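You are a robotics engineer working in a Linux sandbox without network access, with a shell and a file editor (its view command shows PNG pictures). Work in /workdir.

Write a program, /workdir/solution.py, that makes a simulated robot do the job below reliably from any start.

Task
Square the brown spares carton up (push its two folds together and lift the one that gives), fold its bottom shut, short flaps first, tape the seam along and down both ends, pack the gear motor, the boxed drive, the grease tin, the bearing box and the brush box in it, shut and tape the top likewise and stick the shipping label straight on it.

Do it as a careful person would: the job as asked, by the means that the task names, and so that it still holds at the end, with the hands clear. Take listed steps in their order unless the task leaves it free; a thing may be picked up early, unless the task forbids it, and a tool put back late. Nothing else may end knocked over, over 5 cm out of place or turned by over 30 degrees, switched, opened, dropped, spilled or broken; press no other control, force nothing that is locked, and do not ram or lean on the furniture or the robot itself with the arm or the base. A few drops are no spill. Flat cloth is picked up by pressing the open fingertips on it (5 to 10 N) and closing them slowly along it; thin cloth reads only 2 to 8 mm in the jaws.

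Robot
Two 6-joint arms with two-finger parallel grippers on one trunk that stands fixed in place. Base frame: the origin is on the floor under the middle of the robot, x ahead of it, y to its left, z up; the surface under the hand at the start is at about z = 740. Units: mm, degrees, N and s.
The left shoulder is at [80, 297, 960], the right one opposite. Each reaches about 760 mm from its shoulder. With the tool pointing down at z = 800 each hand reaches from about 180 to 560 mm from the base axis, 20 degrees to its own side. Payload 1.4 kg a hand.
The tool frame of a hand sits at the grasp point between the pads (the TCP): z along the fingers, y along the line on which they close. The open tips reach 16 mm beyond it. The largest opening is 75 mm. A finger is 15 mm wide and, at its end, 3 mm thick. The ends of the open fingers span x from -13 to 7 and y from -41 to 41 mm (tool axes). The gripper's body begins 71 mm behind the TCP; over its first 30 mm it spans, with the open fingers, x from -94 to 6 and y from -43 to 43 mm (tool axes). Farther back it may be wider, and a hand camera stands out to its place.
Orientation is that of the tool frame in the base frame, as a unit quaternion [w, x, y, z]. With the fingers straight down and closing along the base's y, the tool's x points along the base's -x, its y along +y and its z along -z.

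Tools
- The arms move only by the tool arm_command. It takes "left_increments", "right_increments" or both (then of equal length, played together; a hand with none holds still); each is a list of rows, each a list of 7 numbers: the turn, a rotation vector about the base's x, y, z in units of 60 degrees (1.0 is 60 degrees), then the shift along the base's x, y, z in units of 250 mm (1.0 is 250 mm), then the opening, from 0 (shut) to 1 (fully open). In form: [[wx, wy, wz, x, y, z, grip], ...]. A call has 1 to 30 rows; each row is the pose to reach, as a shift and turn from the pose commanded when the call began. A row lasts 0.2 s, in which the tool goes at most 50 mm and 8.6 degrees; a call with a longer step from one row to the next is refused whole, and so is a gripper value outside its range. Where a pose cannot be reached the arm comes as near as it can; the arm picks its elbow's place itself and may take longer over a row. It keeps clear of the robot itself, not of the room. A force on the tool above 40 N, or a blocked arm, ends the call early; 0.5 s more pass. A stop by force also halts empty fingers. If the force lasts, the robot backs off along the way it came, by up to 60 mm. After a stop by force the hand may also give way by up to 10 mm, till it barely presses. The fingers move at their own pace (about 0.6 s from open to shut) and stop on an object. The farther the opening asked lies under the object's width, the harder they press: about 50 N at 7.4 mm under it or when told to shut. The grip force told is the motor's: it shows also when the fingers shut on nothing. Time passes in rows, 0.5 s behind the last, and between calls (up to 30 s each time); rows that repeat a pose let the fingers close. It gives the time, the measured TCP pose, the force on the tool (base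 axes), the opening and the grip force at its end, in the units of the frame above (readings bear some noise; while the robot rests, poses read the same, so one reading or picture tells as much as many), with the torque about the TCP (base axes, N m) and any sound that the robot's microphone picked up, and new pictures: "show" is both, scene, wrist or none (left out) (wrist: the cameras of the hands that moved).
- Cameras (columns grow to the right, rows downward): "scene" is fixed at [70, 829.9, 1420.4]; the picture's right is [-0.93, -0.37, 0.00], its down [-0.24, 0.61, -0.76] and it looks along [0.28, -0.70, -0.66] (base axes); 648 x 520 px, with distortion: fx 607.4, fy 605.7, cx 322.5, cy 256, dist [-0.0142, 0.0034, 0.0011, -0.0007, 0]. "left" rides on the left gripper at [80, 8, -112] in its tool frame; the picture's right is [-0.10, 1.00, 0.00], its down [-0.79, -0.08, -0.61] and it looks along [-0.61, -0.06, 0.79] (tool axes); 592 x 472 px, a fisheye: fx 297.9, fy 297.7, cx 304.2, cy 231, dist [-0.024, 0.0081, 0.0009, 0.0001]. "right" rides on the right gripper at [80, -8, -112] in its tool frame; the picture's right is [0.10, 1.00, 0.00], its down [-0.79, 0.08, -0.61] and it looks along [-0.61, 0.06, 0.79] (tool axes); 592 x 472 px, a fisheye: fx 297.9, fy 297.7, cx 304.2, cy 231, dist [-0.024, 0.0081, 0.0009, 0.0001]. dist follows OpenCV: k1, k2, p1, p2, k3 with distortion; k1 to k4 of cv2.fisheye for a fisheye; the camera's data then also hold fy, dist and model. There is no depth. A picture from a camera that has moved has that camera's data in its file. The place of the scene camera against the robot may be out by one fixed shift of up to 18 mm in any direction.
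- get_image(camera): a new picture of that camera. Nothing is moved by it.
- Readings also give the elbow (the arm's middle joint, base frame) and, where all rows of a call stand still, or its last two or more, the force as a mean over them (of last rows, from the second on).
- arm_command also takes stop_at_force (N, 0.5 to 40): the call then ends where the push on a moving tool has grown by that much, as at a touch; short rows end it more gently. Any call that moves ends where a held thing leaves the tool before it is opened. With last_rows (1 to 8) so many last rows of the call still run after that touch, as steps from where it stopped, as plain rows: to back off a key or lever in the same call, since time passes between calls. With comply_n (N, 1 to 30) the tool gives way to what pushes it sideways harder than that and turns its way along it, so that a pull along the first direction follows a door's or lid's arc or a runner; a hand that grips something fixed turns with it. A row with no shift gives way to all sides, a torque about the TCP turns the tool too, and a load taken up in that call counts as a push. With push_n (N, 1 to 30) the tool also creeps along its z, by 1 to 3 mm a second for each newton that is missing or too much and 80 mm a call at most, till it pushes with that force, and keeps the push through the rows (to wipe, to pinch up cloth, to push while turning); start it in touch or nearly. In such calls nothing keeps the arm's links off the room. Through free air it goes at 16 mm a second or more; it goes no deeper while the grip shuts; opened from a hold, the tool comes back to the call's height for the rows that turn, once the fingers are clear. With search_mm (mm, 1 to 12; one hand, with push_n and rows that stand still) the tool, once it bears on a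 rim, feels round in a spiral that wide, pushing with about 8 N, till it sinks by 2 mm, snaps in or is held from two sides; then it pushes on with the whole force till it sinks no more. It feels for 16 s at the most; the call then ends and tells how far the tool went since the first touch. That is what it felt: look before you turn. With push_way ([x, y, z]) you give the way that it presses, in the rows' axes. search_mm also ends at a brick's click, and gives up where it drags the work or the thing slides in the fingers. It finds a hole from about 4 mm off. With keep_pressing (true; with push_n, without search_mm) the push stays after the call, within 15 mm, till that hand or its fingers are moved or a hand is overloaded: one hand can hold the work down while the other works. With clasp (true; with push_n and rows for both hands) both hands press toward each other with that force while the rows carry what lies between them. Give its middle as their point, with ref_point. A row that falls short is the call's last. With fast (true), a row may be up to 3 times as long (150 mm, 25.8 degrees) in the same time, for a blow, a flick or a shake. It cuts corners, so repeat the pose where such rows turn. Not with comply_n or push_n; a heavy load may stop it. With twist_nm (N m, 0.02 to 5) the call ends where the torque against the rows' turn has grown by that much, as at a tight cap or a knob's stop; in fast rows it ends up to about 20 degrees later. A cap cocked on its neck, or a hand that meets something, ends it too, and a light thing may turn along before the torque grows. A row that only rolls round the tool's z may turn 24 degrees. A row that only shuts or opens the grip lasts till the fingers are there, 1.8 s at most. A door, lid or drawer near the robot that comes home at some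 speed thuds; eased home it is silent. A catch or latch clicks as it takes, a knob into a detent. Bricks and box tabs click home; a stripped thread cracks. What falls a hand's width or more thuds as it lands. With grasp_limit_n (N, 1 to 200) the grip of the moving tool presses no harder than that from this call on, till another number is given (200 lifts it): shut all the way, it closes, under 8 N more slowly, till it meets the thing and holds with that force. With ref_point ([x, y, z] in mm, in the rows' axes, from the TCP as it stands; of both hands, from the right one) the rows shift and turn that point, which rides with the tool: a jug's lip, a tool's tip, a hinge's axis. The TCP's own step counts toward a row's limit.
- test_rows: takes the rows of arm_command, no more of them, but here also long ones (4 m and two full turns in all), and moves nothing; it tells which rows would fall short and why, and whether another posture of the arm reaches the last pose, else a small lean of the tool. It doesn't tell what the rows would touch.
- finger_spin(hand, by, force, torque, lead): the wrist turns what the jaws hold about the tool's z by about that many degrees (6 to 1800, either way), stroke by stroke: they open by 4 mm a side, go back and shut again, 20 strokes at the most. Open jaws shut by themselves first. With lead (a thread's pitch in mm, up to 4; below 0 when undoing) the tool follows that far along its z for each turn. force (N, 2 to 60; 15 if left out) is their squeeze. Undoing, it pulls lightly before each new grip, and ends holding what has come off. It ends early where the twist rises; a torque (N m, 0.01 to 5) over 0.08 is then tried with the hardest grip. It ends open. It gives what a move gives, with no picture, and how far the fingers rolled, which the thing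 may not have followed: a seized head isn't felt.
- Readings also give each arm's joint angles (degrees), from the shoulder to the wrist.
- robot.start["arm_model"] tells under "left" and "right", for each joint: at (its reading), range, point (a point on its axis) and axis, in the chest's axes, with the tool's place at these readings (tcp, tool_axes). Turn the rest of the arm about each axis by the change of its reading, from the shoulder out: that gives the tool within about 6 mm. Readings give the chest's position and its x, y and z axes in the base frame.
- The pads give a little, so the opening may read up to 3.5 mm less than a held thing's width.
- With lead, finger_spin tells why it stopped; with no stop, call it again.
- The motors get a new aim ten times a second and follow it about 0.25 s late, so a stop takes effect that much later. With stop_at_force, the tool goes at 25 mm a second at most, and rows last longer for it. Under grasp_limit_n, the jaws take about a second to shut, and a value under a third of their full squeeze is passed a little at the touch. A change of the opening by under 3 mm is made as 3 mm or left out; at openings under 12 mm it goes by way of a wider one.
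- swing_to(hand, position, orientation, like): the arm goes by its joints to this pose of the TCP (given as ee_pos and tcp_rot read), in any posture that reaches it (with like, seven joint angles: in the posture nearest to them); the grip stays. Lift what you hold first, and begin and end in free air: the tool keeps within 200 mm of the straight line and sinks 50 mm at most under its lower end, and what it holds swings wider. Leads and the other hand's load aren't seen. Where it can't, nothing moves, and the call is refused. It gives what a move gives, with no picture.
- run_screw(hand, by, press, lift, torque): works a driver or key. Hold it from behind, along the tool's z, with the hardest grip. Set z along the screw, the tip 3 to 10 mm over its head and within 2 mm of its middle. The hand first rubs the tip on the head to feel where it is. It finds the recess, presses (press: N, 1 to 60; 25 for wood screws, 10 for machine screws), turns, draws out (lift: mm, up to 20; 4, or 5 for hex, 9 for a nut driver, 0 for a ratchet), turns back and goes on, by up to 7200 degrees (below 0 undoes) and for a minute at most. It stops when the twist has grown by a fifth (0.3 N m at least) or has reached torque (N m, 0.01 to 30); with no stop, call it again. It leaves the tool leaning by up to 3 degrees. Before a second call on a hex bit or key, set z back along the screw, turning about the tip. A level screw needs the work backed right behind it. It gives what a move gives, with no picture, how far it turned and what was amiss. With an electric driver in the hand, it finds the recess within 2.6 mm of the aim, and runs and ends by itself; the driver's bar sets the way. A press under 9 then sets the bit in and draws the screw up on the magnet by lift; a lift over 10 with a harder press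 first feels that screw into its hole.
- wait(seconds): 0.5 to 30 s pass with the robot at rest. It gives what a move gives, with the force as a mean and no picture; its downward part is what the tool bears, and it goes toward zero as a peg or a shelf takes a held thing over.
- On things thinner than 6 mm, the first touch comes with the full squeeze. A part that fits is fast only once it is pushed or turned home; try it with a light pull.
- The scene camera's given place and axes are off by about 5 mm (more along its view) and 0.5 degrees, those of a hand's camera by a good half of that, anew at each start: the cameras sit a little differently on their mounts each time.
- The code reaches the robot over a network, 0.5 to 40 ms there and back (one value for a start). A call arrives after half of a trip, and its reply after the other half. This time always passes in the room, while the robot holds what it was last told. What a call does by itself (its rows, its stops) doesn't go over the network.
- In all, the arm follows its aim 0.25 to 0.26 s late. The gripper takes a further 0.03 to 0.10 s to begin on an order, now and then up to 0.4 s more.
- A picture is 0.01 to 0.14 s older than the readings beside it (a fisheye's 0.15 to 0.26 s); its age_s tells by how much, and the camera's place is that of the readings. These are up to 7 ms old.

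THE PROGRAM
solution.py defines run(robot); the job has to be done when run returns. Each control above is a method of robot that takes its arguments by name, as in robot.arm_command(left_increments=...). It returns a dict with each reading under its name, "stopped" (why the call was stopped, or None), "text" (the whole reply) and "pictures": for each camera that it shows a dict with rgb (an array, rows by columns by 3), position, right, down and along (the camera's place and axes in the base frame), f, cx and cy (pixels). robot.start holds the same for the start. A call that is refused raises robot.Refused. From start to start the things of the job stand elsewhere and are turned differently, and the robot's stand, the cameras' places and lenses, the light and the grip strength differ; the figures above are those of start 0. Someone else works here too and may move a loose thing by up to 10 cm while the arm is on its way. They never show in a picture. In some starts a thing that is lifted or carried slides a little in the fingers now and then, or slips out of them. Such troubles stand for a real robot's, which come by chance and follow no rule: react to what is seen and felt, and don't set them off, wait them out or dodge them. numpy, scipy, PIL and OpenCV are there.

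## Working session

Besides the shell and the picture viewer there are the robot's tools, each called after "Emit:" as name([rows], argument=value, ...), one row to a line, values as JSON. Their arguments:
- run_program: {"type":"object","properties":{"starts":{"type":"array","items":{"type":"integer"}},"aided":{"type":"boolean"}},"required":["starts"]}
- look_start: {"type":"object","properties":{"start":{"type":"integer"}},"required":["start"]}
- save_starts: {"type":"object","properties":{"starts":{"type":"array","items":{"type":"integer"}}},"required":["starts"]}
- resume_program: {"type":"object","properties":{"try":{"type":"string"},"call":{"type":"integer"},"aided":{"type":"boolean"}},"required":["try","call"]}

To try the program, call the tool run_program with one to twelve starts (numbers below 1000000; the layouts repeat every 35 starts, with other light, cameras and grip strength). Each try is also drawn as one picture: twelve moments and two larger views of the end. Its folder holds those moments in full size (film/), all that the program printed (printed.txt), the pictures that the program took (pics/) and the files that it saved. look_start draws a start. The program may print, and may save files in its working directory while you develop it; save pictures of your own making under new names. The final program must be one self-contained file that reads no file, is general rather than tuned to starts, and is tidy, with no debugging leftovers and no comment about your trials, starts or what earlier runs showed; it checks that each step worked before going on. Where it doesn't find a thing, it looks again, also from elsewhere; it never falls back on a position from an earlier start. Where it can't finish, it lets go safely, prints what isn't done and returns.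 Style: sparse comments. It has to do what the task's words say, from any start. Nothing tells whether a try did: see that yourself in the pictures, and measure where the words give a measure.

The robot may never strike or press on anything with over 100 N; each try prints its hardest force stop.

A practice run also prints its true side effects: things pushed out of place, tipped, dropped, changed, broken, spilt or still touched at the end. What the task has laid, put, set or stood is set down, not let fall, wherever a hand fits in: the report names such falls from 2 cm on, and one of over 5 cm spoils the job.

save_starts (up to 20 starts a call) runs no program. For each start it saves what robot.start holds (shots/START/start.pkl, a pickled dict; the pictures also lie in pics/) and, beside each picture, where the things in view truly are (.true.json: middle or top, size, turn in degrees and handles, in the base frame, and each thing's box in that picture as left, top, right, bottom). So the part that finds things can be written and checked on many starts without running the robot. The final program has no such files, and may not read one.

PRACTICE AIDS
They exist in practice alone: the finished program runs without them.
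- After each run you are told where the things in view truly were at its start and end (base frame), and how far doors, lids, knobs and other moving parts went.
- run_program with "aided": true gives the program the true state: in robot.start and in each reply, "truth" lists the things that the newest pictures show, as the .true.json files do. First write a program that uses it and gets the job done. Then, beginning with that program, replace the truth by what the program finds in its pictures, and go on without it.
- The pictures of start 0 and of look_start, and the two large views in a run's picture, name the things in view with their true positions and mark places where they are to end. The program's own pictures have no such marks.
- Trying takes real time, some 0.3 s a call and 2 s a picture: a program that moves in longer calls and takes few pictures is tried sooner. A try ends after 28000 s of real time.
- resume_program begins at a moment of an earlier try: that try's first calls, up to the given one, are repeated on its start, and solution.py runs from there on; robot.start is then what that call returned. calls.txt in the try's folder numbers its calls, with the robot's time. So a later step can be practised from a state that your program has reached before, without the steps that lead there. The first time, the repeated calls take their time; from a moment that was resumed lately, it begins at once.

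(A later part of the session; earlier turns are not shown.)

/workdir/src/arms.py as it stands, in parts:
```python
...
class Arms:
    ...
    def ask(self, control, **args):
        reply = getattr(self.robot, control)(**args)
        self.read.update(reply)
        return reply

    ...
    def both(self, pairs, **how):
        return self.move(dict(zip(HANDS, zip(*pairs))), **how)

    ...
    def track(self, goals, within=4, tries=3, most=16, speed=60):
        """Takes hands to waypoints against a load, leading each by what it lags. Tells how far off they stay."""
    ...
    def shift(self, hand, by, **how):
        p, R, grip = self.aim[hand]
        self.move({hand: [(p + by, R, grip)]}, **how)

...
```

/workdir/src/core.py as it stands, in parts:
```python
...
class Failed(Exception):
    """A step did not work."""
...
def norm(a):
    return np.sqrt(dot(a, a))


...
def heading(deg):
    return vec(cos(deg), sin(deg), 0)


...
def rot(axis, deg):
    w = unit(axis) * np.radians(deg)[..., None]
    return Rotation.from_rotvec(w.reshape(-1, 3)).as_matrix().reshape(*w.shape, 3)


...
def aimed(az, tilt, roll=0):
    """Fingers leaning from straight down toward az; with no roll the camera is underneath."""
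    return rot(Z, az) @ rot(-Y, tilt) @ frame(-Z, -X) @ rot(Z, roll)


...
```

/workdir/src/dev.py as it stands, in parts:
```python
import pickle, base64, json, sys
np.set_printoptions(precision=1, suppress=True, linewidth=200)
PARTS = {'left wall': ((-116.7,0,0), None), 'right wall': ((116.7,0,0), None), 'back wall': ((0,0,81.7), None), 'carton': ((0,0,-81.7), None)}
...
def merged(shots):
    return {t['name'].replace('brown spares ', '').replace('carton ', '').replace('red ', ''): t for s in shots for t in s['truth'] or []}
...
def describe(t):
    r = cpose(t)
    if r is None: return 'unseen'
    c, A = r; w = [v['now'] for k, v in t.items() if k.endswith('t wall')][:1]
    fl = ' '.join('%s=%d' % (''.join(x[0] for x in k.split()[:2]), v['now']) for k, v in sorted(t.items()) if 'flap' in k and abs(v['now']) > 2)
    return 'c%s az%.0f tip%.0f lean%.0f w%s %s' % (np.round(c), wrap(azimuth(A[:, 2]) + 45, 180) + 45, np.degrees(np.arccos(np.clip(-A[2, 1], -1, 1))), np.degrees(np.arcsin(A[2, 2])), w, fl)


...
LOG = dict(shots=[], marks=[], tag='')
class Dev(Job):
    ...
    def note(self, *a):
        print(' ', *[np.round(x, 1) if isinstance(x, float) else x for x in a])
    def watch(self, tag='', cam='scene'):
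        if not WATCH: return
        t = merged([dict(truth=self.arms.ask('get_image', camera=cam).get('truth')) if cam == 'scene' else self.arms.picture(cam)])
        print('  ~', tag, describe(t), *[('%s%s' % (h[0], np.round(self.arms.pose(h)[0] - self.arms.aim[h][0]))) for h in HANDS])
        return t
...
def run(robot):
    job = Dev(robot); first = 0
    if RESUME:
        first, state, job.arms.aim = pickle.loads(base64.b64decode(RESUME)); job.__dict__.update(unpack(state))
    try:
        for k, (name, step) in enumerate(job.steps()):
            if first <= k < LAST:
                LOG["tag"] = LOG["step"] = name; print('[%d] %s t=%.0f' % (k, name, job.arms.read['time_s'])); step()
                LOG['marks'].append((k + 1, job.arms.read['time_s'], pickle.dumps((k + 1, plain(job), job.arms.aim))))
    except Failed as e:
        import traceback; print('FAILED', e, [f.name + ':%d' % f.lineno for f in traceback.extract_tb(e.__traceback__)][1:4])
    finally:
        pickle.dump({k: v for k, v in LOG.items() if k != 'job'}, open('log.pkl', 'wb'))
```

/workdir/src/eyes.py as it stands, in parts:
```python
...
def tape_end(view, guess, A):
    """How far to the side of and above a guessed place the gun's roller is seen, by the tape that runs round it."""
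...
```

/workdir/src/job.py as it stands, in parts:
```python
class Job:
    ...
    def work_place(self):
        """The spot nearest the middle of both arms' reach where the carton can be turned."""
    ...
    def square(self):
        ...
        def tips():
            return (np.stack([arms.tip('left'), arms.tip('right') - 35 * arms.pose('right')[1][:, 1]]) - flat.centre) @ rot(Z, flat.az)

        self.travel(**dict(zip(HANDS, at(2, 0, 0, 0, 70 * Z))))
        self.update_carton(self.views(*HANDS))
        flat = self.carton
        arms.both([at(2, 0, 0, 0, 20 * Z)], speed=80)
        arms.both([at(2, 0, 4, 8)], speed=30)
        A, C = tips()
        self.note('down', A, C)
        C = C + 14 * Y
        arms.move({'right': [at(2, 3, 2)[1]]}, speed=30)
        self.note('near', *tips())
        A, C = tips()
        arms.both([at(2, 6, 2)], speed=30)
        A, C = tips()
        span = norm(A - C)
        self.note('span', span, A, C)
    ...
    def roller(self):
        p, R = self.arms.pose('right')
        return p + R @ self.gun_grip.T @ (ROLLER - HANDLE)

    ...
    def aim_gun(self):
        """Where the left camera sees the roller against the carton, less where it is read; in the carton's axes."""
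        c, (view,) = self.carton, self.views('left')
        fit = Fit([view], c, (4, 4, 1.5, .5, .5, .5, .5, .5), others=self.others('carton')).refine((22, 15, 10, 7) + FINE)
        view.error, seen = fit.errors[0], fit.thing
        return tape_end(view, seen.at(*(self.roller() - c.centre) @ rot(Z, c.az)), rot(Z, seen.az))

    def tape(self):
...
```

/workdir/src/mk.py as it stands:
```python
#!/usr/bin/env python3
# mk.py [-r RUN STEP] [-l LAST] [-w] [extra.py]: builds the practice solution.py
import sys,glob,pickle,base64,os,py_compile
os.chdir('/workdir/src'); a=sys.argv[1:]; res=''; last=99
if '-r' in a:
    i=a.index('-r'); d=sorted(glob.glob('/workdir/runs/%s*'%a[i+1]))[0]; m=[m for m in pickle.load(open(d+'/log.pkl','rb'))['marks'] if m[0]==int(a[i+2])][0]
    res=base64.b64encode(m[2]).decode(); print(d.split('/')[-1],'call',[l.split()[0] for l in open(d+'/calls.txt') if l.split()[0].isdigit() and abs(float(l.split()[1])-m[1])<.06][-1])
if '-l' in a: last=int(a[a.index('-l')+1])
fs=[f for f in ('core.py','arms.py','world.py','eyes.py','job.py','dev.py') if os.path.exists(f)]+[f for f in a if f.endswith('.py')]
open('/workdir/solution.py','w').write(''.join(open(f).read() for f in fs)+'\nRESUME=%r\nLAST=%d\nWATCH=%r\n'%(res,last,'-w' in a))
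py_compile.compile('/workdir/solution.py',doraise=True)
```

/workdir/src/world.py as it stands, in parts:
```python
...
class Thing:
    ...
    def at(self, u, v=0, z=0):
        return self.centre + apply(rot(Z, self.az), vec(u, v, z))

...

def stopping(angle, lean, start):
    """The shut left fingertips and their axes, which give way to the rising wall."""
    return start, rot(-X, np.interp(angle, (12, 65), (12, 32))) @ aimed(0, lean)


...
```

```bash
cd /workdir; awk '/def square/,/def stand_up/' runs/092_start5/solution.py; head -12 runs/061_start5/printed.txt;  head -12 runs/059_start5/printed.txt; awk '/def square/,/def stand_up/' runs/061_start5/solution.py
```

```text
    def square(self):
        arms, flat = self.arms, self.carton
        left, turn = heading(flat.az + 90), rot(Z, flat.az)

        def stop_poses(x):
            R = turn @ aimed(x[:, :1], x[:, 1:2], x[:, 2:3])
            return tipped(flat.at(x[:, 3:], vec(202, 170), 4), R)[:2]

        def lift_poses(x):
            R = turn @ rot(X, 14) @ aimed(0, x[:, :1])
            return tipped(flat.at(x[:, 1:], vec(-205, -195), 4), R)[:2]

        x, _ = self.best('left', stop_poses, (-90, 10, -125, -32), (-10, 45, -55, 10), skip=['carton'],
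                         cost=lambda x: np.abs(x - (-50, 30, -90, -15)) @ (.1, .2, .1, .1))
        y, _ = self.best('right', lift_poses, (5, -28), (45, 0), skip=['carton'], cost=lambda y: np.abs(y - (20, x[3])) @ (.15, .2))
        stop, lifter = stop_poses(x[None])[1][0, 0], lift_poses(y[None])[1][0, 0]
        A, C = flat.at(x[3], 195), flat.at(y[1], -195)
        self.travel(left=tipped(A + 7 * left + 70 * Z, stop), right=tipped(C - 10 * left + 70 * Z, lifter))
        self.look_at_folds()
        arms.both([(tipped(A + 7 * left + 14 * Z, stop), tipped(C - 10 * left + 14 * Z, lifter))], speed=80)
        arms.both([(pushing('left', A + 7 * left - 2 * Z, stop, -6 * Z), pushing('right', C - 10 * left + Z, lifter, -3 * Z))], speed=30)
        A, floor = arms.tip('left'), arms.tip('right')[2]

        def at(angle, push, press=7, shift=0):
            fold = C + 160 * ((cos(2) - cos(angle)) * left + (sin(angle) - sin(2)) * Z)
            way = unit(A - fold)
            return (pushing('left', A + shift * left + (0 if press else 10) * Z, stop, -push * way * (1, 1, 0) - press * Z),
                    pushing('right', fold + shift * left, lifter, push * way))

        for height in (6, 4, 2, 5, 3):
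            C[2] = floor + height
            arms.move({'right': [tipped(C - 9 * left, lifter), tipped(C, lifter), pushing('right', C + 3 * left, lifter, 4 * left)]}, speed=40)
            C = arms.tip('right')
            arms.both([at(*s) for s in ((2, 4), (3, 8), (4.5, 12), (4.5, 17), (4.5, 23), (9, 22), (14, 20), (22, 14), (35, 8))], speed=50)
            self.note('opened', C[2] - floor, norm(A - C), norm(A - C) - norm(arms.tip('left') - arms.tip('right')))
            if norm(A - C) - norm(arms.tip('left') - arms.tip('right')) > 12:
                break
            arms.both([at(14, 8), at(2, 4), at(2, 0)], speed=60)
        else:
            raise Failed('the carton does not open')
        shift = float(np.clip((self.work_place() - flat.at(0, 77)) @ left, -170, -50))
        arms.both([at(45, 5), at(60, 4), at(75, 3), at(88, 3), at(88, 3, 0), at(88, 3, 0, shift)], speed=70)
        self.things['carton'] = Thing('tube', flat.at(0, 77 + shift), flat.az)
        self.break_creases()
        self.see_tube()

    def break_creases(self):
        """Bends the tube well past square with open jaws astride its top crease, so that it stays square by itself."""
        arms, tube = self.arms, self.carton
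        ahead, left = heading(tube.az), heading(tube.az + 90)

        def astride(lean, angle):
            S = rot(Z, tube.az) @ rot(X, 90 - angle / 2)
            corner = tube.at(-5, -HALF[0] - 165 * cos(angle), 2 + 165 * sin(angle))
            return corner - (27 * cos(angle / 2) / sin(angle / 2))[..., None] * S[..., 2], S @ aimed(0, lean)

        lean = self.best('right', lambda x: tipped(*astride(x, vec(90, 115, 140)))[:2], [10], [55], 55, ['carton'],
                         lambda x: .1 * np.abs(x[:, 0] - 20))[0][0]

        def at(angle, push, press, by=0):
            point, R = astride(lean, np.float64(angle))
            return pushing('right', point + by, R, push * left - press * Z, .73)

        arms.move({'right': [at(88, 3, 0, -38 * left - 2 * Z), at(88, 3, 0, -34 * left + 16 * Z), at(90, 3, 0, 16 * Z), at(90, 3, 0), at(91, 3, 9)]}, speed=50)
        self.watch('astride')
        p, R, _ = arms.aim['left']
        arms.move({'left': [(p + 30 * left + 25 * Z, R, 0), (p + 60 * left + 200 * Z - 40 * ahead, R, 0),
                            (p + 150 * left + 220 * Z - 60 * ahead, R, 0)]}, speed=180)
        self.watch('left off')
        arms.move({'right': [at(100, 2.5, 9), at(112, 1.5, 8), at(124, 1, 7), at(136, 1, 9)]}, speed=60)
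        self.watch('over')
        arms.move({'right': [at(124, 0, 3), at(112, 0, 2), at(100, 0, 1), at(88, 0, 0), at(88, 0, 0, 60 * Z - 50 * left)]}, speed=80)
        self.watch('off')

    def stand_up(self):
[0] look round t=0
[1] square the carton t=2
  opened 8.3 393.0 15.6
  ~ astride c[395.   8. 823.] az96 lean2 w[85.5]  l[-6.  9. -6.] r[21. 10. 30.]
  ~ left off c[395.   7. 825.] az96 lean2 w[85.5]  l[-1. -0. -3.] r[21. 10. 30.]
  ~ over c[394.  60. 784.] az96 lean24 w[135.0]  l[-1. -0. -3.] r[17. 23. 38.]
  ~ off c[398. -14. 824.] az97 lean0 w[90.9]  l[-1. -0. -3.] r[-1.  0. -3.]
  tube c[398. -14. 824.] az97 lean0 w[90.9]  guess [385.  -0.] 0
[2] stand the carton up t=42
  stand {'left': (array([40.3,  0. ]), np.float64(15.055476609688405)), 'right': (array([36.5, -0. ]), np.float64(11.787459652990758))}
  carton c[385.   1. 871.] az88 lean0 w[86.2]  guess [385.  -0.] 90
[3] fold the short bottom flaps t=67
[0] look round t=0
[1] square the carton t=3
  opened 7.6 393.2 15.5
  ~ astride c[392.   6. 823.] az95 lean1 w[85.6]  l[-6.  9. -6.] r[21.  9. 30.]
  ~ left off c[392.   6. 825.] az95 lean2 w[85.7]  l[-1. -0. -2.] r[21. 10. 30.]
  ~ over c[391.  60. 784.] az95 lean24 w[135.0]  l[-1. -0. -2.] r[17. 23. 39.]
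  ~ off c[395. -13. 823.] az96 lean0 w[90.9]  l[-1. -0. -2.] r[-1.  0. -3.]
  tube c[395. -13. 824.] az96 lean0 w[90.9]  guess [385.  -0.] 0
[2] stand the carton up t=43
  stand {'left': (array([40.3,  0. ]), np.float64(15.055476609688405)), 'right': (array([37.2,  0.1]), np.float64(12.411077266856406))}
  carton c[384.   3. 871.] az88 lean0 w[86.2]  guess [385.  -0.] 90
[3] fold the short bottom flaps t=69
    def square(self):
        arms, flat = self.arms, self.carton
        left, turn = heading(flat.az + 90), rot(Z, flat.az)

        def stop_poses(x):
            R = turn @ aimed(x[:, :1], x[:, 1:2], x[:, 2:3])
            return tipped(flat.at(x[:, 3:], vec(202, 170), 4), R)[:2]

        def lift_poses(x):
            R = turn @ rot(X, 14) @ aimed(0, x[:, :1])
            return tipped(flat.at(x[:, 1:], vec(-205, -195), 4), R)[:2]

        x, _ = self.best('left', stop_poses, (-90, 10, -125, -32), (-10, 45, -55, 10), skip=['carton'],
                         cost=lambda x: np.abs(x - (-50, 30, -90, -15)) @ (.1, .2, .1, .1))
        y, _ = self.best('right', lift_poses, (5, -28), (45, 0), skip=['carton'], cost=lambda y: np.abs(y - (20, x[3])) @ (.15, .2))
        stop, lifter = stop_poses(x[None])[1][0, 0], lift_poses(y[None])[1][0, 0]
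        A, C = flat.at(x[3], 195), flat.at(y[1], -195)
        self.travel(left=tipped(A + 7 * left + 70 * Z, stop), right=tipped(C - 10 * left + 70 * Z, lifter))
        self.look_at_folds()
        arms.both([(tipped(A + 7 * left + 14 * Z, stop), tipped(C - 10 * left + 14 * Z, lifter))], speed=80)
        arms.both([(pushing('left', A + 7 * left - 2 * Z, stop, -6 * Z), pushing('right', C - 10 * left + Z, lifter, -3 * Z))], speed=30)
        A, floor = arms.tip('left'), arms.tip('right')[2]

        def at(angle, push, press=7, shift=0):
            fold = C + 160 * ((cos(2) - cos(angle)) * left + (sin(angle) - sin(2)) * Z)
            way = unit(A - fold)
            return (pushing('left', A + shift * left + (0 if press else 10) * Z, stop, -push * way * (1, 1, 0) - press * Z),
                    pushing('right', fold + shift * left, lifter, push * way))

        for height in (6, 4, 2, 5, 3):
            C[2] = floor + height
            arms.move({'right': [tipped(C - 9 * left, lifter), tipped(C, lifter), pushing('right', C + 3 * left, lifter, 4 * left)]}, speed=40)
            C = arms.tip('right')
            arms.both([at(*s) for s in ((2, 4), (3, 8), (4.5, 12), (4.5, 17), (4.5, 23), (9, 22), (14, 20), (22, 14), (35, 8))], speed=50)
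            self.note('opened', C[2] - floor, norm(A - C), norm(A - C) - norm(arms.tip('left') - arms.tip('right')))
            if norm(A - C) - norm(arms.tip('left') - arms.tip('right')) > 12:
                break
            arms.both([at(14, 8), at(2, 4), at(2, 0)], speed=60)
        else:
            raise Failed('the carton does not open')
        shift = float(np.clip((self.work_place() - flat.at(0, 77)) @ left, -170, -50))
        arms.both([at(45, 5), at(60, 4), at(75, 3), at(88, 3), at(88, 3, 0), at(88, 3, 0, shift)], speed=70)
        self.things['carton'] = Thing('tube', flat.at(0, 77 + shift), flat.az)
        self.break_creases()
        self.see_tube()

    def break_creases(self):
        """Bends the tube well past square with open jaws astride its top crease, so that it stays square by itself."""
        arms, tube = self.arms, self.carton
        ahead, left = heading(tube.az), heading(tube.az + 90)

        def astride(lean, angle):
            S = rot(Z, tube.az) @ rot(X, 90 - angle / 2)
            corner = tube.at(-5, -HALF[0] - 165 * cos(angle), 2 + 165 * sin(angle))
            return corner - (27 * cos(angle / 2) / sin(angle / 2))[..., None] * S[..., 2], S @ aimed(0, lean)

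        lean = self.best('right', lambda x: tipped(*astride(x, vec(90, 115, 140)))[:2], [10], [55], 55, ['carton'],
                         lambda x: .1 * np.abs(x[:, 0] - 20))[0][0]

        def at(angle, push, press, by=0):
            point, R = astride(lean, np.float64(angle))
            return pushing('right', point + by, R, push * left - press * Z, .73)

        arms.move({'right': [at(88, 3, 0, -38 * left - 2 * Z), at(88, 3, 0, -34 * left + 16 * Z), at(90, 3, 0, 16 * Z), at(90, 3, 0), at(91, 3, 9)]}, speed=50)
        self.watch('astride')
        p, R, _ = arms.aim['left']
        arms.move({'left': [(p + 30 * left + 25 * Z, R, 0), (p + 60 * left + 200 * Z - 40 * ahead, R, 0),
                            (p + 150 * left + 220 * Z - 60 * ahead, R, 0)]}, speed=180)
        self.watch('left off')
        arms.move({'right': [at(100, 2.5, 9), at(112, 1.5, 8), at(124, 1, 7), at(136, 1, 9)]}, speed=60)
        arms.ask('wait', seconds=6)
        self.watch('over')
        arms.move({'right': [at(124, 0, 3), at(112, 0, 2), at(100, 0, 1), at(88, 0, 0), at(88, 0, 0, 60 * Z - 50 * left)]}, speed=80)
        self.watch('off')

    def stand_up(self):
```

```bash
cd /workdir/src; python3 - <<'EOF'
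import re
w=open('world.py').read()
w=w.replace('''def stopping(angle, lean, start):
    """The shut left fingertips and their axes, which give way to the rising wall."""
    return start, rot(-X, np.interp(angle, (12, 65), (12, 32))) @ aimed(0, lean)
''','''def stopping(angle, lean, start):
    """The shut left fingertips and their axes. At this slant their upper edge meets the fold between its two layers."""
    return start, rot(-X, 35.0 + 0 * angle) @ aimed(0, lean)
''')
open('world.py','w').write(w)
j=open('job.py').read()
a=j.index("        A, C = tips()\n        self.note('down', A, C)")
b=j.index("        shift = float(np.clip((self.work_place()")
j=j[:a]+'''        A, floor = tips()
        self.note('down', A, floor)
        for height in (8, 6, 10, 4):
            C = floor + height * Z
            arms.track({'right': at(2, 0)[1]}, within=1, tries=2, most=3)
            self.note('raised', tips()[1] - floor)
            arms.shift('right', 40 * heading(flat.az + 90), speed=35)
            A, C = tips()
            span = norm(A - C)
            self.note('span', span, A, C - floor)
            for stage in ((2, 7), (3, 12), (4.5, 17), (7, 22), (11, 22), (18, 17), (30, 10)):
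                arms.both([at(*stage)], speed=50)
                self.note(stage, tips()[0] - A, tips()[1] - C, span - norm(np.subtract(*tips())), describe(merged([dict(truth=arms.ask('get_image', camera='right').get('truth'))]))[-9:] if stage[0] in (3, 4.5, 7, 11, 30) else '')
            if span - norm(np.subtract(*tips())) > 10:
                break
            arms.both([at(14, 7), at(2, 4), at(2, 0)], speed=60)
        else:
            raise Failed('the carton does not open')
        arms.both([at(45, 7), at(65, 5), at(88, 3.5)], speed=60)
        self.watch('open')
'''+j[b:]
open('job.py','w').write(j)
EOF
./mk.py -l 3 -w
```

```text
(no output)
```

Emit:
run_program(starts=[0,2,13], aided=true)

```text
start 0: the program ran to its end; ended at 66 s after 48 calls; force stops 0; side effects: none; picture: runs/099_start0/film.png
truly, at the start (base frame, mm): brown spares carton middle [306.0, 88.0, 742.0], turned -78.0 degrees; gear motor middle [311.0, -376.0, 760.0], turned 22.0 degrees; brown spares carton inside top [262.0, 80.0, 823.0], turned -78.0 degrees; boxed drive middle [294.0, 433.0, 756.0], turned -154.0 degrees; grease tin middle [425.0, -377.0, 760.0], turned 178.0 degrees; bearing box middle [464.0, 373.0, 754.0], turned 94.0 degrees; brush box middle [532.0, 153.0, 751.0], turned 51.0 degrees; shipping label middle [555.0, 337.0, 815.0], turned -98.0 degrees; brown spares carton left wall middle [299.0, 123.0, 748.0], turned to 2.0 degrees (shut 90.0, open 0.0); brown spares carton left top flap middle [384.0, 140.0, 748.0], turned to 0.0 degrees (shut 90.0, open 0.0); brown spares carton left bottom flap middle [213.0, 105.0, 748.0], turned to 0.0 degrees (shut 90.0, open 0.0); brown spares carton front top flap middle [395.0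, 107.0, 742.0], turned to 0.0 degrees (shut 90.0, open 0.0); brown spares carton front bottom flap middle [216.0, 70.0, 742.0], turned to 0.0 degrees (shut 90.0, open 0.0); red tape gun middle [453.0, -222.0, 769.0], turned 10.0 degrees; label feeder middle [581.0, 334.0, 777.0], turned -98.0 degrees; brown spares carton right bottom flap middle [259.0, -120.0, 745.0], turned to -0.0 degrees (shut 90.0, open 0.0)
truly, at the end (base frame, mm): brown spares carton middle [349.0, -1.0, 742.0], turned -91.0 degrees; gear motor middle [311.0, -376.0, 760.0], turned 22.0 degrees; boxed drive middle [294.0, 433.0, 756.0], turned -154.0 degrees; grease tin middle [425.0, -377.0, 760.0], turned 178.0 degrees; bearing box middle [464.0, 373.0, 754.0], turned 94.0 degrees; brush box middle [532.0, 153.0, 751.0], turned 51.0 degrees; shipping label middle [555.0, 337.0, 815.0], turned -98.0 degrees; brown spares carton back bottom flap middle [257.0, 5.0, 905.0], turned to 0.0 degrees (shut 90.0, open 0.0); brown spares carton back wall middle [349.0, 4.0, 905.0], turned to 88.1 degrees (shut 90.0, open 0.0); brown spares carton left bottom flap middle [263.0, 119.0, 824.0], turned to 0.0 degrees (shut 90.0, open 0.0); brown spares carton right bottom flap middle [260.0, -114.0, 824.0], turned to -0.0 degrees (shut 90.0, open 0.0); brown spares carton left wall middle [350.0, 118.0, 824.0], turned to 91.9 degrees (shut 90.0, open 0.0); brown spares carton back top flap middle [440.0, 3.0, 905.0], turned to -0.0 degrees (shut 90.0, open 0.0); brown spares carton right wall middle [347.0, -115.0, 824.0], turned to 91.9 degrees (shut 90.0, open 0.0); brown spares carton left top flap middle [438.0, 117.0, 824.0], turned to -0.0 degrees (shut 90.0, open 0.0); brown spares carton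 right top flap middle [434.0, -117.0, 824.0], turned to 0.0 degrees (shut 90.0, open 0.0)
truly, parts that move: brown spares carton left wall turns from 90 (shut) to 0 (open) degrees: 2 at the start, 2 to 135 on the way, 91.9 at the end; brown spares carton left top flap turns from 90 (shut) to 0 (open) degrees: 0 at the start, 0 to 0 on the way, -0 at the end; brown spares carton left bottom flap turns from 90 (shut) to 0 (open) degrees: 0 at the start, 0 to 0 on the way, 0 at the end; brown spares carton front top flap turns from 90 (shut) to 0 (open) degrees: 0 at the start, 0 to 0 on the way, 0 at the end; brown spares carton front bottom flap turns from 90 (shut) to 0 (open) degrees: 0 at the start, 0 to 0 on the way, 0 at the end; brown spares carton right bottom flap turns from 90 (shut) to 0 (open) degrees: -0 at the start, -0 to -0 on the way, -0 at the end; brown spares carton back bottom flap turns from 90 (shut) to 0 (open) degrees: 0 at the start, 0 to 0 on the way, 0 at the end; brown spares carton right wall turns from 90 (shut) to 0 (open) degrees: 2 at the start, 2 to 135 on the way, 91.9 at the end
[0] look round t=0
  corner [ 204. -644.] flat(-6,1,0) tape(-5,2,1) labe(-1,4,-1) boxe(-1,8,0) bear(-3,6,0) brus(-3,4,-4) grea(-4,-1,0) gear(-8,4,-5)
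[1] slide the flat carton t=4
  slide [346.9 109.4  -0.1   4.4  -5.1   7.8  -5.4] -4.9 from [317.2  10.6] 11.9
  dragged [array([ 48.1, 138.3,   8. ]), array([  39.3, -136.3,   14. ])]
    fit flat carton 0.88;  seen moved [-1. -0.] 0 flat(-6,6,1) sh0 [] | c[340. 103. 722.] az35 tip60 lean46 w[2.0] 
[2] square the carton t=21
  square [ 8. -5.] 20.2 [ 8. -5.] 20.2
    fit flat carton 0.83;  seen moved [6. 3.] -1 flat(1,9,0) sh0 [] | c[344. 100. 727.] az37 tip63 lean51 w[2.0] 
  down [ -4.9 214.2   0.6] [ -10.8 -213.2    1.8]
  raised [ 0.8 -1.1  7.1]
  span 389.4 [ -4.9 213.7   0.8] [ 1.5 37.7 10.4]
  (2, 7) [-1.2 -2.   0.8] [2.4 8.  2.6] 10.0 
  (3, 12) [-1.9 -3.1  1.4] [ 4.1 10.   3.7] 13.1 6 w[2.0] 
  (4.5, 17) [-4.2 -5.   1.3] [ 5.1 12.   5.7] 16.9 7 w[2.7] 
  (7, 22) [-5.  -6.7  1.4] [ 6.6 14.  12.9] 20.1 2 w[5.3] 
  (11, 22) [-5.  -6.4  1.4] [ 6.9 15.6 25.7] 20.4 0 w[9.8] 
  (18, 17) [-3.4 -4.7  1.2] [ 8.6 18.2 45. ] 18.9 
  (30, 10) [-1.9 -2.8  1.2] [ 6.1 28.  73.8] 21.3  w[28.5] 
  ~ open c[356. 200. 824.] az9 tip90 lean88 w[87.0]  l[ 7. -2. 18.] r[ 1. -9. 10.]
  ~ shifted c[349.  30. 824.] az7 tip90 lean88 w[85.0]  l[-1.  6. -2.] r[ 7.  2. 26.]
  ~ over c[349.  78. 786.] az-10 tip87 lean71 w[135.0]  l[-1. -1. -0.] r[11. 23. 39.]
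    fit tube 0.98;  seen moved [ -3. -15.] 0 tube(-1,2,0) sh1 [] | c[349.   2. 824.] az3 tip90 lean90 w[91.9]

start 2: the program ran to its end; ended at 72 s after 48 calls; force stops 0; side effects: none; picture: runs/099_start2/film.png
truly, at the start (base frame, mm): brown spares carton middle [523.0, 211.0, 742.0], turned -109.0 degrees; gear motor middle [473.0, -277.0, 760.0], turned 7.0 degrees; brown spares carton inside top [480.0, 226.0, 823.0], turned -109.0 degrees; boxed drive middle [522.0, 407.0, 756.0], turned 80.0 degrees; grease tin middle [566.0, -283.0, 760.0], turned 164.0 degrees; bearing box middle [577.0, 588.0, 754.0], turned 179.0 degrees; brush box middle [393.0, 453.0, 751.0], turned -47.0 degrees; shipping label middle [642.0, 466.0, 815.0], turned -107.0 degrees; red tape gun middle [604.0, -129.0, 769.0], turned 4.0 degrees
truly, at the end (base frame, mm): brown spares carton middle [445.0, 41.0, 742.0], turned -105.0 degrees; gear motor middle [473.0, -277.0, 760.0], turned 7.0 degrees; boxed drive middle [522.0, 407.0, 756.0], turned 80.0 degrees; grease tin middle [566.0, -283.0, 760.0], turned 164.0 degrees; bearing box middle [577.0, 588.0, 754.0], turned 179.0 degrees; brush box middle [393.0, 453.0, 751.0], turned -47.0 degrees; shipping label middle [642.0, 466.0, 815.0], turned -107.0 degrees; brown spares carton back bottom flap middle [358.0, 69.0, 905.0], turned to 0.0 degrees (shut 90.0, open 0.0); brown spares carton back wall middle [446.0, 46.0, 905.0], turned to 88.1 degrees (shut 90.0, open 0.0); brown spares carton left bottom flap middle [391.0, 179.0, 824.0], turned to -0.0 degrees (shut 90.0, open 0.0); brown spares carton back top flap middle [535.0, 23.0, 905.0], turned to 0.0 degrees (shut 90.0, open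 0.0); brown spares carton right wall middle [416.0, -69.0, 824.0], turned to 91.9 degrees (shut 90.0, open 0.0); brown spares carton left wall middle [475.0, 157.0, 824.0], turned to 91.9 degrees (shut 90.0, open 0.0); brown spares carton right bottom flap middle [332.0, -47.0, 824.0], turned to 0.0 degrees (shut 90.0, open 0.0); brown spares carton right top flap middle [501.0, -92.0, 824.0], turned to 0.0 degrees (shut 90.0, open 0.0); brown spares carton front bottom flap middle [357.0, 64.0, 742.0], turned to 0.1 degrees (shut 90.0, open 0.0)
truly, parts that move: brown spares carton left bottom flap turns from 90 (shut) to 0 (open) degrees: 0 at the start, 0 to 0 on the way, -0 at the end; brown spares carton front bottom flap turns from 90 (shut) to 0 (open) degrees: 0 at the start, 0 to 0.1 on the way, 0.1 at the end; brown spares carton back bottom flap turns from 90 (shut) to 0 (open) degrees: 0 at the start, 0 to 0 on the way, 0 at the end; brown spares carton right bottom flap turns from 90 (shut) to 0 (open) degrees: -0 at the start, -0 to -0 on the way, 0 at the end; brown spares carton left wall turns from 90 (shut) to 0 (open) degrees: 2 at the start, 2 to 135 on the way, 91.9 at the end; brown spares carton back wall turns from 90 (shut) to 0 (open) degrees: 178 at the start, 45 to 178 on the way, 88.1 at the end; brown spares carton right wall turns from 90 (shut) to 0 (open) degrees: 2 at the start, 2 to 135 on the way, 91.9 at the end; brown spares carton right top flap turns from 90 (shut) to 0 (open) degrees: -0 at the start, -0 to -0 on the way, 0 at the end
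[0] look round t=0
  corner [ 356. -540.] flat(2,3,1) tape(2,6,1) labe(6,5,1) boxe(6,4,1) bear(6,4,-9) brus(4,3,-1) grea(8,4,0) gear(1,2,1)
[1] slide the flat carton t=5
  slide [460.6 111.9 -13.4   8.4 -14.2  32.2 -14.6] -19.7 from [498.7 137.6] -18.0
  dragged [array([-41.8, 138.4,   7.2]), array([ -37.7, -134.9,   13.1])]
    fit flat carton 0.92;  seen moved [2. 8.] 0 flat(-2,6,1) sh0 [] | c[456. 113. 727.] az23 tip63 lean51 w[2.0] 
[2] square the carton t=25
  square [ 9.8 -5.1] 15.0 [28.8 -5. ] 15.0
    fit flat carton 0.84;  seen moved [14. -5.] 0 flat(12,1,2) sh0 [] | c[453. 116. 722.] az21 tip60 lean46 w[2.0] 
  down [ -6.3 210.6   7.1] [ -10.4 -214.5    6.4]
  raised [-3.7 -2.2  5.3]
  span 390.4 [ -6.4 210.4   7.3] [-2.3 34.6  9.1]
  (2, 7) [-0.4 -2.7  1.1] [-0.2 10.8  3.2] 13.4 
  (3, 12) [-2.2 -4.7  1.8] [ 0.3 12.9  4.2] 17.5 6 w[2.0] 
  (4.5, 17) [-2.7 -6.2  2.3] [-0.1 15.   8.8] 21.1 7 w[3.1] 
  (7, 22) [-3.3 -7.8  2.4] [ 1.6 17.5 16.7] 24.7 9 w[5.8] 
  (11, 22) [-3.1 -7.8  2.4] [ 1.5 19.2 29.1] 25.5  w[10.6] 
  (18, 17) [-2.2 -5.9  2.6] [ 3.3 22.5 48.4] 24.5 
  (30, 10) [-1.4 -3.8  1.3] [ 2.1 31.1 73.2] 26.1  w[28.3] 
  ~ open c[486. 200. 824.] az-8 tip90 lean88 w[86.0]  l[13.  1. 36.] r[  5. -10.   9.]
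  ~ shifted c[452.  63. 823.] az-7 tip90 lean87 w[82.6]  l[ 1. 10. -5.] r[24.  3. 43.]
  ~ over c[462. 111. 786.] az-24 tip86 lean71 w[135.0]  l[-2. -1. -2.] r[27. 22. 55.]
    fit tube 0.78;  seen moved [-13.  -8.] -2 tube(6,8,0) sh1 [] | c[446.  44. 824.] az-23 tip90 lean89 w[91.9]

start 13: the program ran to its end; ended at 65 s after 48 calls; force stops 0; side effects: none; picture: runs/099_start13/film.png
truly, at the start (base frame, mm): brown spares carton middle [435.0, 30.0, 742.0], turned -90.0 degrees; gear motor middle [345.0, -478.0, 760.0], turned -80.0 degrees; brown spares carton inside top [390.0, 30.0, 823.0], turned -90.0 degrees; boxed drive middle [335.0, 216.0, 756.0], turned -87.0 degrees; grease tin middle [563.0, -484.0, 760.0], turned 57.0 degrees; bearing box middle [395.0, 381.0, 754.0], turned 145.0 degrees; brush box middle [440.0, 295.0, 751.0], turned 152.0 degrees; shipping label middle [555.0, 245.0, 815.0], turned -90.0 degrees; brown spares carton left bottom flap middle [348.0, 65.0, 748.0], turned to 0.0 degrees (shut 90.0, open 0.0); brown spares carton left wall middle [435.0, 65.0, 748.0], turned to 2.0 degrees (shut 90.0, open 0.0); brown spares carton front bottom flap middle [344.0, 30.0, 742.0], turned to 0.0 degrees (shut 90.0, open 0.0); red tape gun middle [459.0, -346.0, 769.0], turned 10.0 degrees; label feeder middle [581.0, 245.0, 777.0], turned -90.0 degrees; brown spares carton left top flap middle [522.0, 65.0, 748.0], turned to 0.0 degrees (shut 90.0, open 0.0); brown spares carton front top flap middle [526.0, 30.0, 742.0], turned to 0.0 degrees (shut 90.0, open 0.0); brown spares carton right bottom flap middle [348.0, -165.0, 745.0], turned to -0.0 degrees (shut 90.0, open 0.0)
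truly, at the end (base frame, mm): brown spares carton middle [379.0, -29.0, 742.0], turned -95.0 degrees; gear motor middle [345.0, -478.0, 760.0], turned -80.0 degrees; boxed drive middle [327.0, 216.0, 756.0], turned -87.0 degrees; grease tin middle [563.0, -484.0, 760.0], turned 57.0 degrees; bearing box middle [395.0, 381.0, 754.0], turned 145.0 degrees; brush box middle [440.0, 295.0, 751.0], turned 152.0 degrees; shipping label middle [555.0, 245.0, 815.0], turned -90.0 degrees; brown spares carton back bottom flap middle [288.0, -16.0, 905.0], turned to 0.0 degrees (shut 90.0, open 0.0); brown spares carton back wall middle [379.0, -24.0, 905.0], turned to 88.2 degrees (shut 90.0, open 0.0); brown spares carton back top flap middle [470.0, -32.0, 905.0], turned to 0.0 degrees (shut 90.0, open 0.0); brown spares carton left bottom flap middle [302.0, 97.0, 824.0], turned to 0.0 degrees (shut 90.0, open 0.0); brown spares carton right bottom flap middle [282.0, -135.0, 824.0], turned to -0.0 degrees (shut 90.0, open 0.0); brown spares carton right wall middle [369.0, -143.0, 824.0], turned to 91.8 degrees (shut 90.0, open 0.0); brown spares carton left wall middle [389.0, 90.0, 824.0], turned to 91.8 degrees (shut 90.0, open 0.0); brown spares carton right top flap middle [456.0, -151.0, 824.0], turned to -0.0 degrees (shut 90.0, open 0.0); brown spares carton left top flap middle [476.0, 82.0, 824.0], turned to 0.0 degrees (shut 90.0, open 0.0)
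truly, parts that move: brown spares carton left bottom flap turns from 90 (shut) to 0 (open) degrees: 0 at the start, 0 to 0 on the way, 0 at the end; brown spares carton left wall turns from 90 (shut) to 0 (open) degrees: 2 at the start, 2 to 135 on the way, 91.8 at the end; brown spares carton front bottom flap turns from 90 (shut) to 0 (open) degrees: 0 at the start, 0 to 0 on the way, 0 at the end; brown spares carton left top flap turns from 90 (shut) to 0 (open) degrees: 0 at the start, 0 to 0 on the way, 0 at the end; brown spares carton front top flap turns from 90 (shut) to 0 (open) degrees: 0 at the start, 0 to 0 on the way, 0 at the end; brown spares carton right bottom flap turns from 90 (shut) to 0 (open) degrees: -0 at the start, -0 to -0 on the way, -0 at the end; brown spares carton back bottom flap turns from 90 (shut) to 0 (open) degrees: 0 at the start, 0 to 0 on the way, 0 at the end; brown spares carton right wall turns from 90 (shut) to 0 (open) degrees: 2 at the start, 2 to 135 on the way, 91.8 at the end
[0] look round t=0
  corner [ 252. -736.] flat(-3,5,1) tape(-1,5,1) labe(0,6,0) boxe(-1,3,1) bear(-4,6,2) brus(-2,5,0) grea(-3,6,0) gear(-3,7,4)
[1] slide the flat carton t=5
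  slide [373.5 -38.9  -8.1  11.4  -2.9  15.6  -5. ] -14.7 from [431.7 -46.3] 0.5
  dragged [array([ -2.6, 136.7,   9.4]), array([   3.8, -135.1,   13.6])]
    fit flat carton 0.84;  seen moved [11.  0.] 2 flat(-3,8,1) sh0 [] | c[387. -51. 739.] az-25 tip100 lean54 w[2.0] 
[2] square the carton t=22
  square [18.7  3.2] 15.0 [18.1 -5. ] 15.0
    fit flat carton 0.75;  seen moved [ 3. -1.] 2 flat(0,6,3) sh0 [] | c[384. -58. 728.] az-8 tip90 lean70 w[2.0] 
  down [ -6.9 213.8  -6.1] [ -11.8 -210.8    3.5]
  raised [ 0.7 -1.1  8.6]
  span 388.6 [ -7.2 213.8  -6. ] [-0.2 36.4  8.6]
  (2, 7) [-0.2 -2.1  0.2] [1.3 4.2 0.7] 6.2 
  (3, 12) [ 1.4 -4.2  1.1] [2.3 5.2 2.3] 9.4 7 w[2.0] 
  (4.5, 17) [-0.5 -6.1  1.6] [1.5 6.7 6. ] 12.5 7 w[3.5] 
  (7, 22) [-0.9 -7.6  1.9] [ 1.9  9.  12.5] 15.9 8 w[5.7] 
  (11, 22) [-0.8 -7.4  1.8] [ 1.1 10.2 24.2] 15.8  w[10.0] 
  (18, 17) [-1.1 -5.9  1.2] [ 5.  13.1 44.7] 14.4 
  (30, 10) [-1.9 -4.2  0.6] [ 3.6 23.6 73.6] 16.9  w[28.7] 
  ~ open c[390.  51. 824.] az5 tip90 lean89 w[87.6]  l[25. -7. 22.] r[ 3. -7. 10.]
  ~ shifted c[383.   1. 824.] az2 tip90 lean88 w[85.5]  l[ 1.  9. -3.] r[20.  8. 34.]
  ~ over c[385.  51. 786.] az-14 tip86 lean71 w[135.0]  l[ 1.  0. -1.] r[20. 33. 46.]
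    fit tube 0.90;  seen moved [-10.  -8.] 0 tube(0,5,0) sh2 [] | c[379. -26. 824.] az-14 tip90 lean89 w[91.8]
```

```bash
cd /workdir/src; python3 - <<'EOF'
j=open('job.py').read()
a=j.index("        A, floor = tips()\n")
b=j.index("        shift = float(np.clip((self.work_place()")
j=j[:a]+'''        A, floor = tips()
        for height in (8, 6, 10, 4):  # the pad's edge has to meet the fold between its two layers, or the carton stays flat
            C = floor + height * Z
            arms.track({'right': at(2, 0)[1]}, within=1, tries=2, most=3)
            arms.shift('right', 42 * heading(flat.az + 90), speed=35)
            A, C = tips()
            arms.both([at(2, 7)], speed=50)
            span = norm(np.subtract(*tips()))
            arms.both([at(*stage) for stage in ((3, 12), (4.5, 17), (4.5, 22), (7, 22), (11, 22), (18, 17), (30, 10), (45, 7))], speed=40)
            self.note('opened', height, span, span - norm(np.subtract(*tips())))
            if span - norm(np.subtract(*tips())) > 14:
                break
            arms.both([at(14, 7), at(2, 4), at(2, 0)], speed=60)
        else:
            raise Failed('the carton does not open')
        arms.both([at(65, 5), at(88, 3.5)], speed=60)
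'''+j[b:]
open('job.py','w').write(j)
d=open('dev.py').read()
d=d.replace('''np.set_printoptions(''','''import builtins
OUT = []
def print(*a, end='\\n', loud=False):
    OUT.append(' '.join(map(str, a)) + end)
    if loud: builtins.print(*a)
np.set_printoptions(''',1)
d=d.replace('''print('FAILED', e, [f.name + ':%d' % f.lineno for f in traceback.extract_tb(e.__traceback__)][1:4])''','''print('FAILED', LOG['step'], str(e)[:110], [f.name + ':%d' % f.lineno for f in traceback.extract_tb(e.__traceback__)][1:4], loud=True)''')
d=d.replace('''    finally:
''','''    finally:
        open('log.txt', 'w').write(''.join(OUT))
''')
open('dev.py','w').write(d)
EOF
cat ../dev/dry.py ../dev/drypatch.py ../dev/dryall.sh ../dev/survey.py; cat ../data/corners.json; ls ../shots
```

```text
# dry run with an ideal robot; the carton is where the program believes it. dry.py START...
import os; os.environ['OMP_NUM_THREADS']=os.environ['OPENBLAS_NUM_THREADS']='1'
import sys,pickle,json,glob,time,numpy as np,importlib.util
from scipy.spatial.transform import Rotation as Rot
sp=importlib.util.spec_from_file_location('sol','/workdir/solution.py'); m=importlib.util.module_from_spec(sp); sp.loader.exec_module(m)
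def truth(n):
    o={}
    for f in glob.glob('/workdir/shots/%d/pics/*.true.json'%n):
        for t in json.load(open(f))['things']: o[t['name']]=t
    f='/workdir/data/survey%d.pkl'%n
    if os.path.exists(f):
        for s in pickle.load(open(f,'rb')):
            for t in s['truth']: o[t['name']]=t
    if 'label feeder' not in o:
        l=o['shipping label']; o['label feeder']=dict(l,name='label feeder',centre=list(np.array(l['centre'])+26*m.heading(l['yaw']+90)))
    if 'brown spares carton' not in o:
        l=o['brown spares carton inside top']; o['brown spares carton']=dict(l,name='brown spares carton',centre=list(np.array(l['centre'])+45*m.heading(l['yaw']+90)))
    if 'red tape gun' not in o:
        c=o['brown spares carton']; print('gun guessed'); o['red tape gun']=dict(name='red tape gun',centre=[c['centre'][0]+60,c['centre'][1]-390,0],yaw=10)
    return list(o.values())
class R:
    Refused=RuntimeError
    def __init__(s,n):
        s.start=pickle.load(open('/workdir/shots/%d/start.pkl'%n,'rb')); s.s=dict(s.start); s.s.update(text='',stopped=None,truth=truth(n)); s.low={}; s.n=n
        s.s['pictures']={k:dict(rgb=np.zeros((4,4,3),'u1')) for k in ('scene','left','right')}
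    def arm_command(s,**k):
        for h in('left','right'):
            r=k.get(h+'_increments')
            if r:
                A=np.vstack([np.zeros(7),r]); assert len(r)<=30
                assert np.linalg.norm(np.diff(A[:,3:6],axis=0),axis=1).max()*250<=50
                q=s.s[h+'_tcp_rot']; Q=Rot.from_rotvec(np.radians(60)*A[:,:3])*Rot.from_quat([*q[1:],q[0]]); P=np.array(s.s[h+'_ee_pos'])+250*A[:,3:6]
                assert np.degrees((Q[1:]*Q[:-1].inv()).magnitude()).max()<=8.6
                J,room=m.joints_for(h,P,Q.as_matrix()); i=room.argmin(); key=(m.LOG['step'],h)
                if room[i]<2 and room[i]<s.low.get(key,(99,))[0]: s.low[key]=(round(room[i]),P[i].round(),J[i].round())
                Q=Q[-1].as_quat(); s.s[h+'_tcp_rot']=[Q[3],*Q[:3]]; s.s[h+'_ee_pos']=list(P[-1]); s.s[h+'_opening']=max(75*r[-1][6],getattr(s,'held',2.7)); n=len(A)
        s.s['time_s']+=n*.2+.3
        return dict(s.s)
    def get_image(s,camera): return dict(s.s)
    def wait(s,seconds): s.s['time_s']+=seconds; return dict(s.s)
D=m.Dev
m.WATCH=False; m.RESUME=''
if os.path.exists('/workdir/dev/drypatch.py'): exec(open('/workdir/dev/drypatch.py').read())
os.chdir('/tmp')
for n in map(int,sys.argv[1:]):
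    print('== start',n); t=time.time(); r=R(n); m.LOG.update(shots=[],marks=[]); m.run(r)
    for k,v in r.low.items(): print('  !! REACH',k,*v)
    print('  sim %.0f s, cpu %.0f s'%(r.s['time_s'],time.time()-t))
D.views=lambda j,*h:[None]*len(h)
D.spot=lambda j,*a:True
D.update_carton=lambda j,v:True
D.aim_gun=lambda j:m.vec(0,0,0)
def _survey(j):
    t=m.merged([j.arms.robot.s]); f=m.true_flat(t) if any(k.endswith('wall') for k in t) else None
    if f is None or 'carton' in t: c=t['carton']; az=c['yaw']+90; f=m.Thing('flat carton',m.vec(*c['centre'])-80*m.heading(az+90),az)
    j.things={k:m.true_thing(k,t[k]) for k in m.GOODS+('tape gun','label feeder') if k in t}; j.things['carton']=f
    n=j.arms.robot.n; C=json.load(open('/workdir/data/corners.json'))
    j.corner=m.vec(*C.get(str(n),(f.at(0,80)[0]-170,f.at(0,80)[1]-800)),740)
    j.arms.travel({h:(m.vec(290,290*m.SIDE[h],1040),m.aimed(-15*m.SIDE[h],25),0) for h in m.HANDS},[])
D.survey=_survey
_grip=m.DevArms.grip
def grip(a,hand,g,**k):
    import inspect
    v=_grip(a,hand,g,**k); f=inspect.stack()[1]
    return 22 if f.function=='take_gun' else f.frame.f_locals['span'] if f.function=='take' else v
m.DevArms.grip=grip
#!/bin/bash
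# dryall.sh [starts]: dry runs on two cores into /tmp/dry/N.txt
mkdir -p /tmp/dry; cd /workdir
echo ${@:-$(seq 0 34)} | tr ' ' '\n' | xargs -P2 -I{} sh -c 'python3 dev/dry.py {} > /tmp/dry/{}.txt 2>&1'
# collects the survey truth and pictures of the runs into data/
import glob,pickle,re
for d in sorted(glob.glob('/workdir/runs/*')):
    if int(d.split('/')[-1][:3])<96: continue
    try: L=[s for s in pickle.load(open(d+'/log.pkl','rb'))['shots'] if s['tag']=='look round']
    except Exception: continue
    if L: pickle.dump(L,open('/workdir/data/survey%d.pkl'%(int(d.split('start')[-1])%35),'wb'))
{"0": [200, -640], "1": [250, -688], "2": [350, -536], "3": [300, -584], "4": [300, -692], "6": [200, -676], "7": [200, -740], "8": [350, -688], "9": [350, -584], "10": [300, -648], "11": [250, -644], "12": [300, -684]}0
1
10
11
12
13
14
15
16
17
18
19
2
20
21
22
23
24
25
26
27
28
29
3
30
31
32
33
34
35
36
4
5
6
7
8
9
```

```bash
cd /workdir/src; python3 - <<'EOF'
j=open('job.py').read()
j=j.replace('''        return tape_end(view, seen.at(*(self.roller() - c.centre) @ rot(Z, c.az)), rot(Z, seen.az))
''','''        miss = tape_end(view, seen.at(*(self.roller() - c.centre) @ rot(Z, c.az)), rot(Z, seen.az))
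        if miss is None:
            raise Failed('the roller is not to be seen')
        return miss
''')
open('job.py','w').write(j)
EOF
sed -i "s/if s\['tag'\]=='look round'/if s['tag'] in ('look round','survey\/survey')/" ../dev/survey.py
sed -i "s/^D=m.Dev/D=m.Dev; m.print=lambda *a,loud=False,**k: print(*a,**k)/" ../dev/dry.py
./mk.py -w
```

```text
(no output)
```

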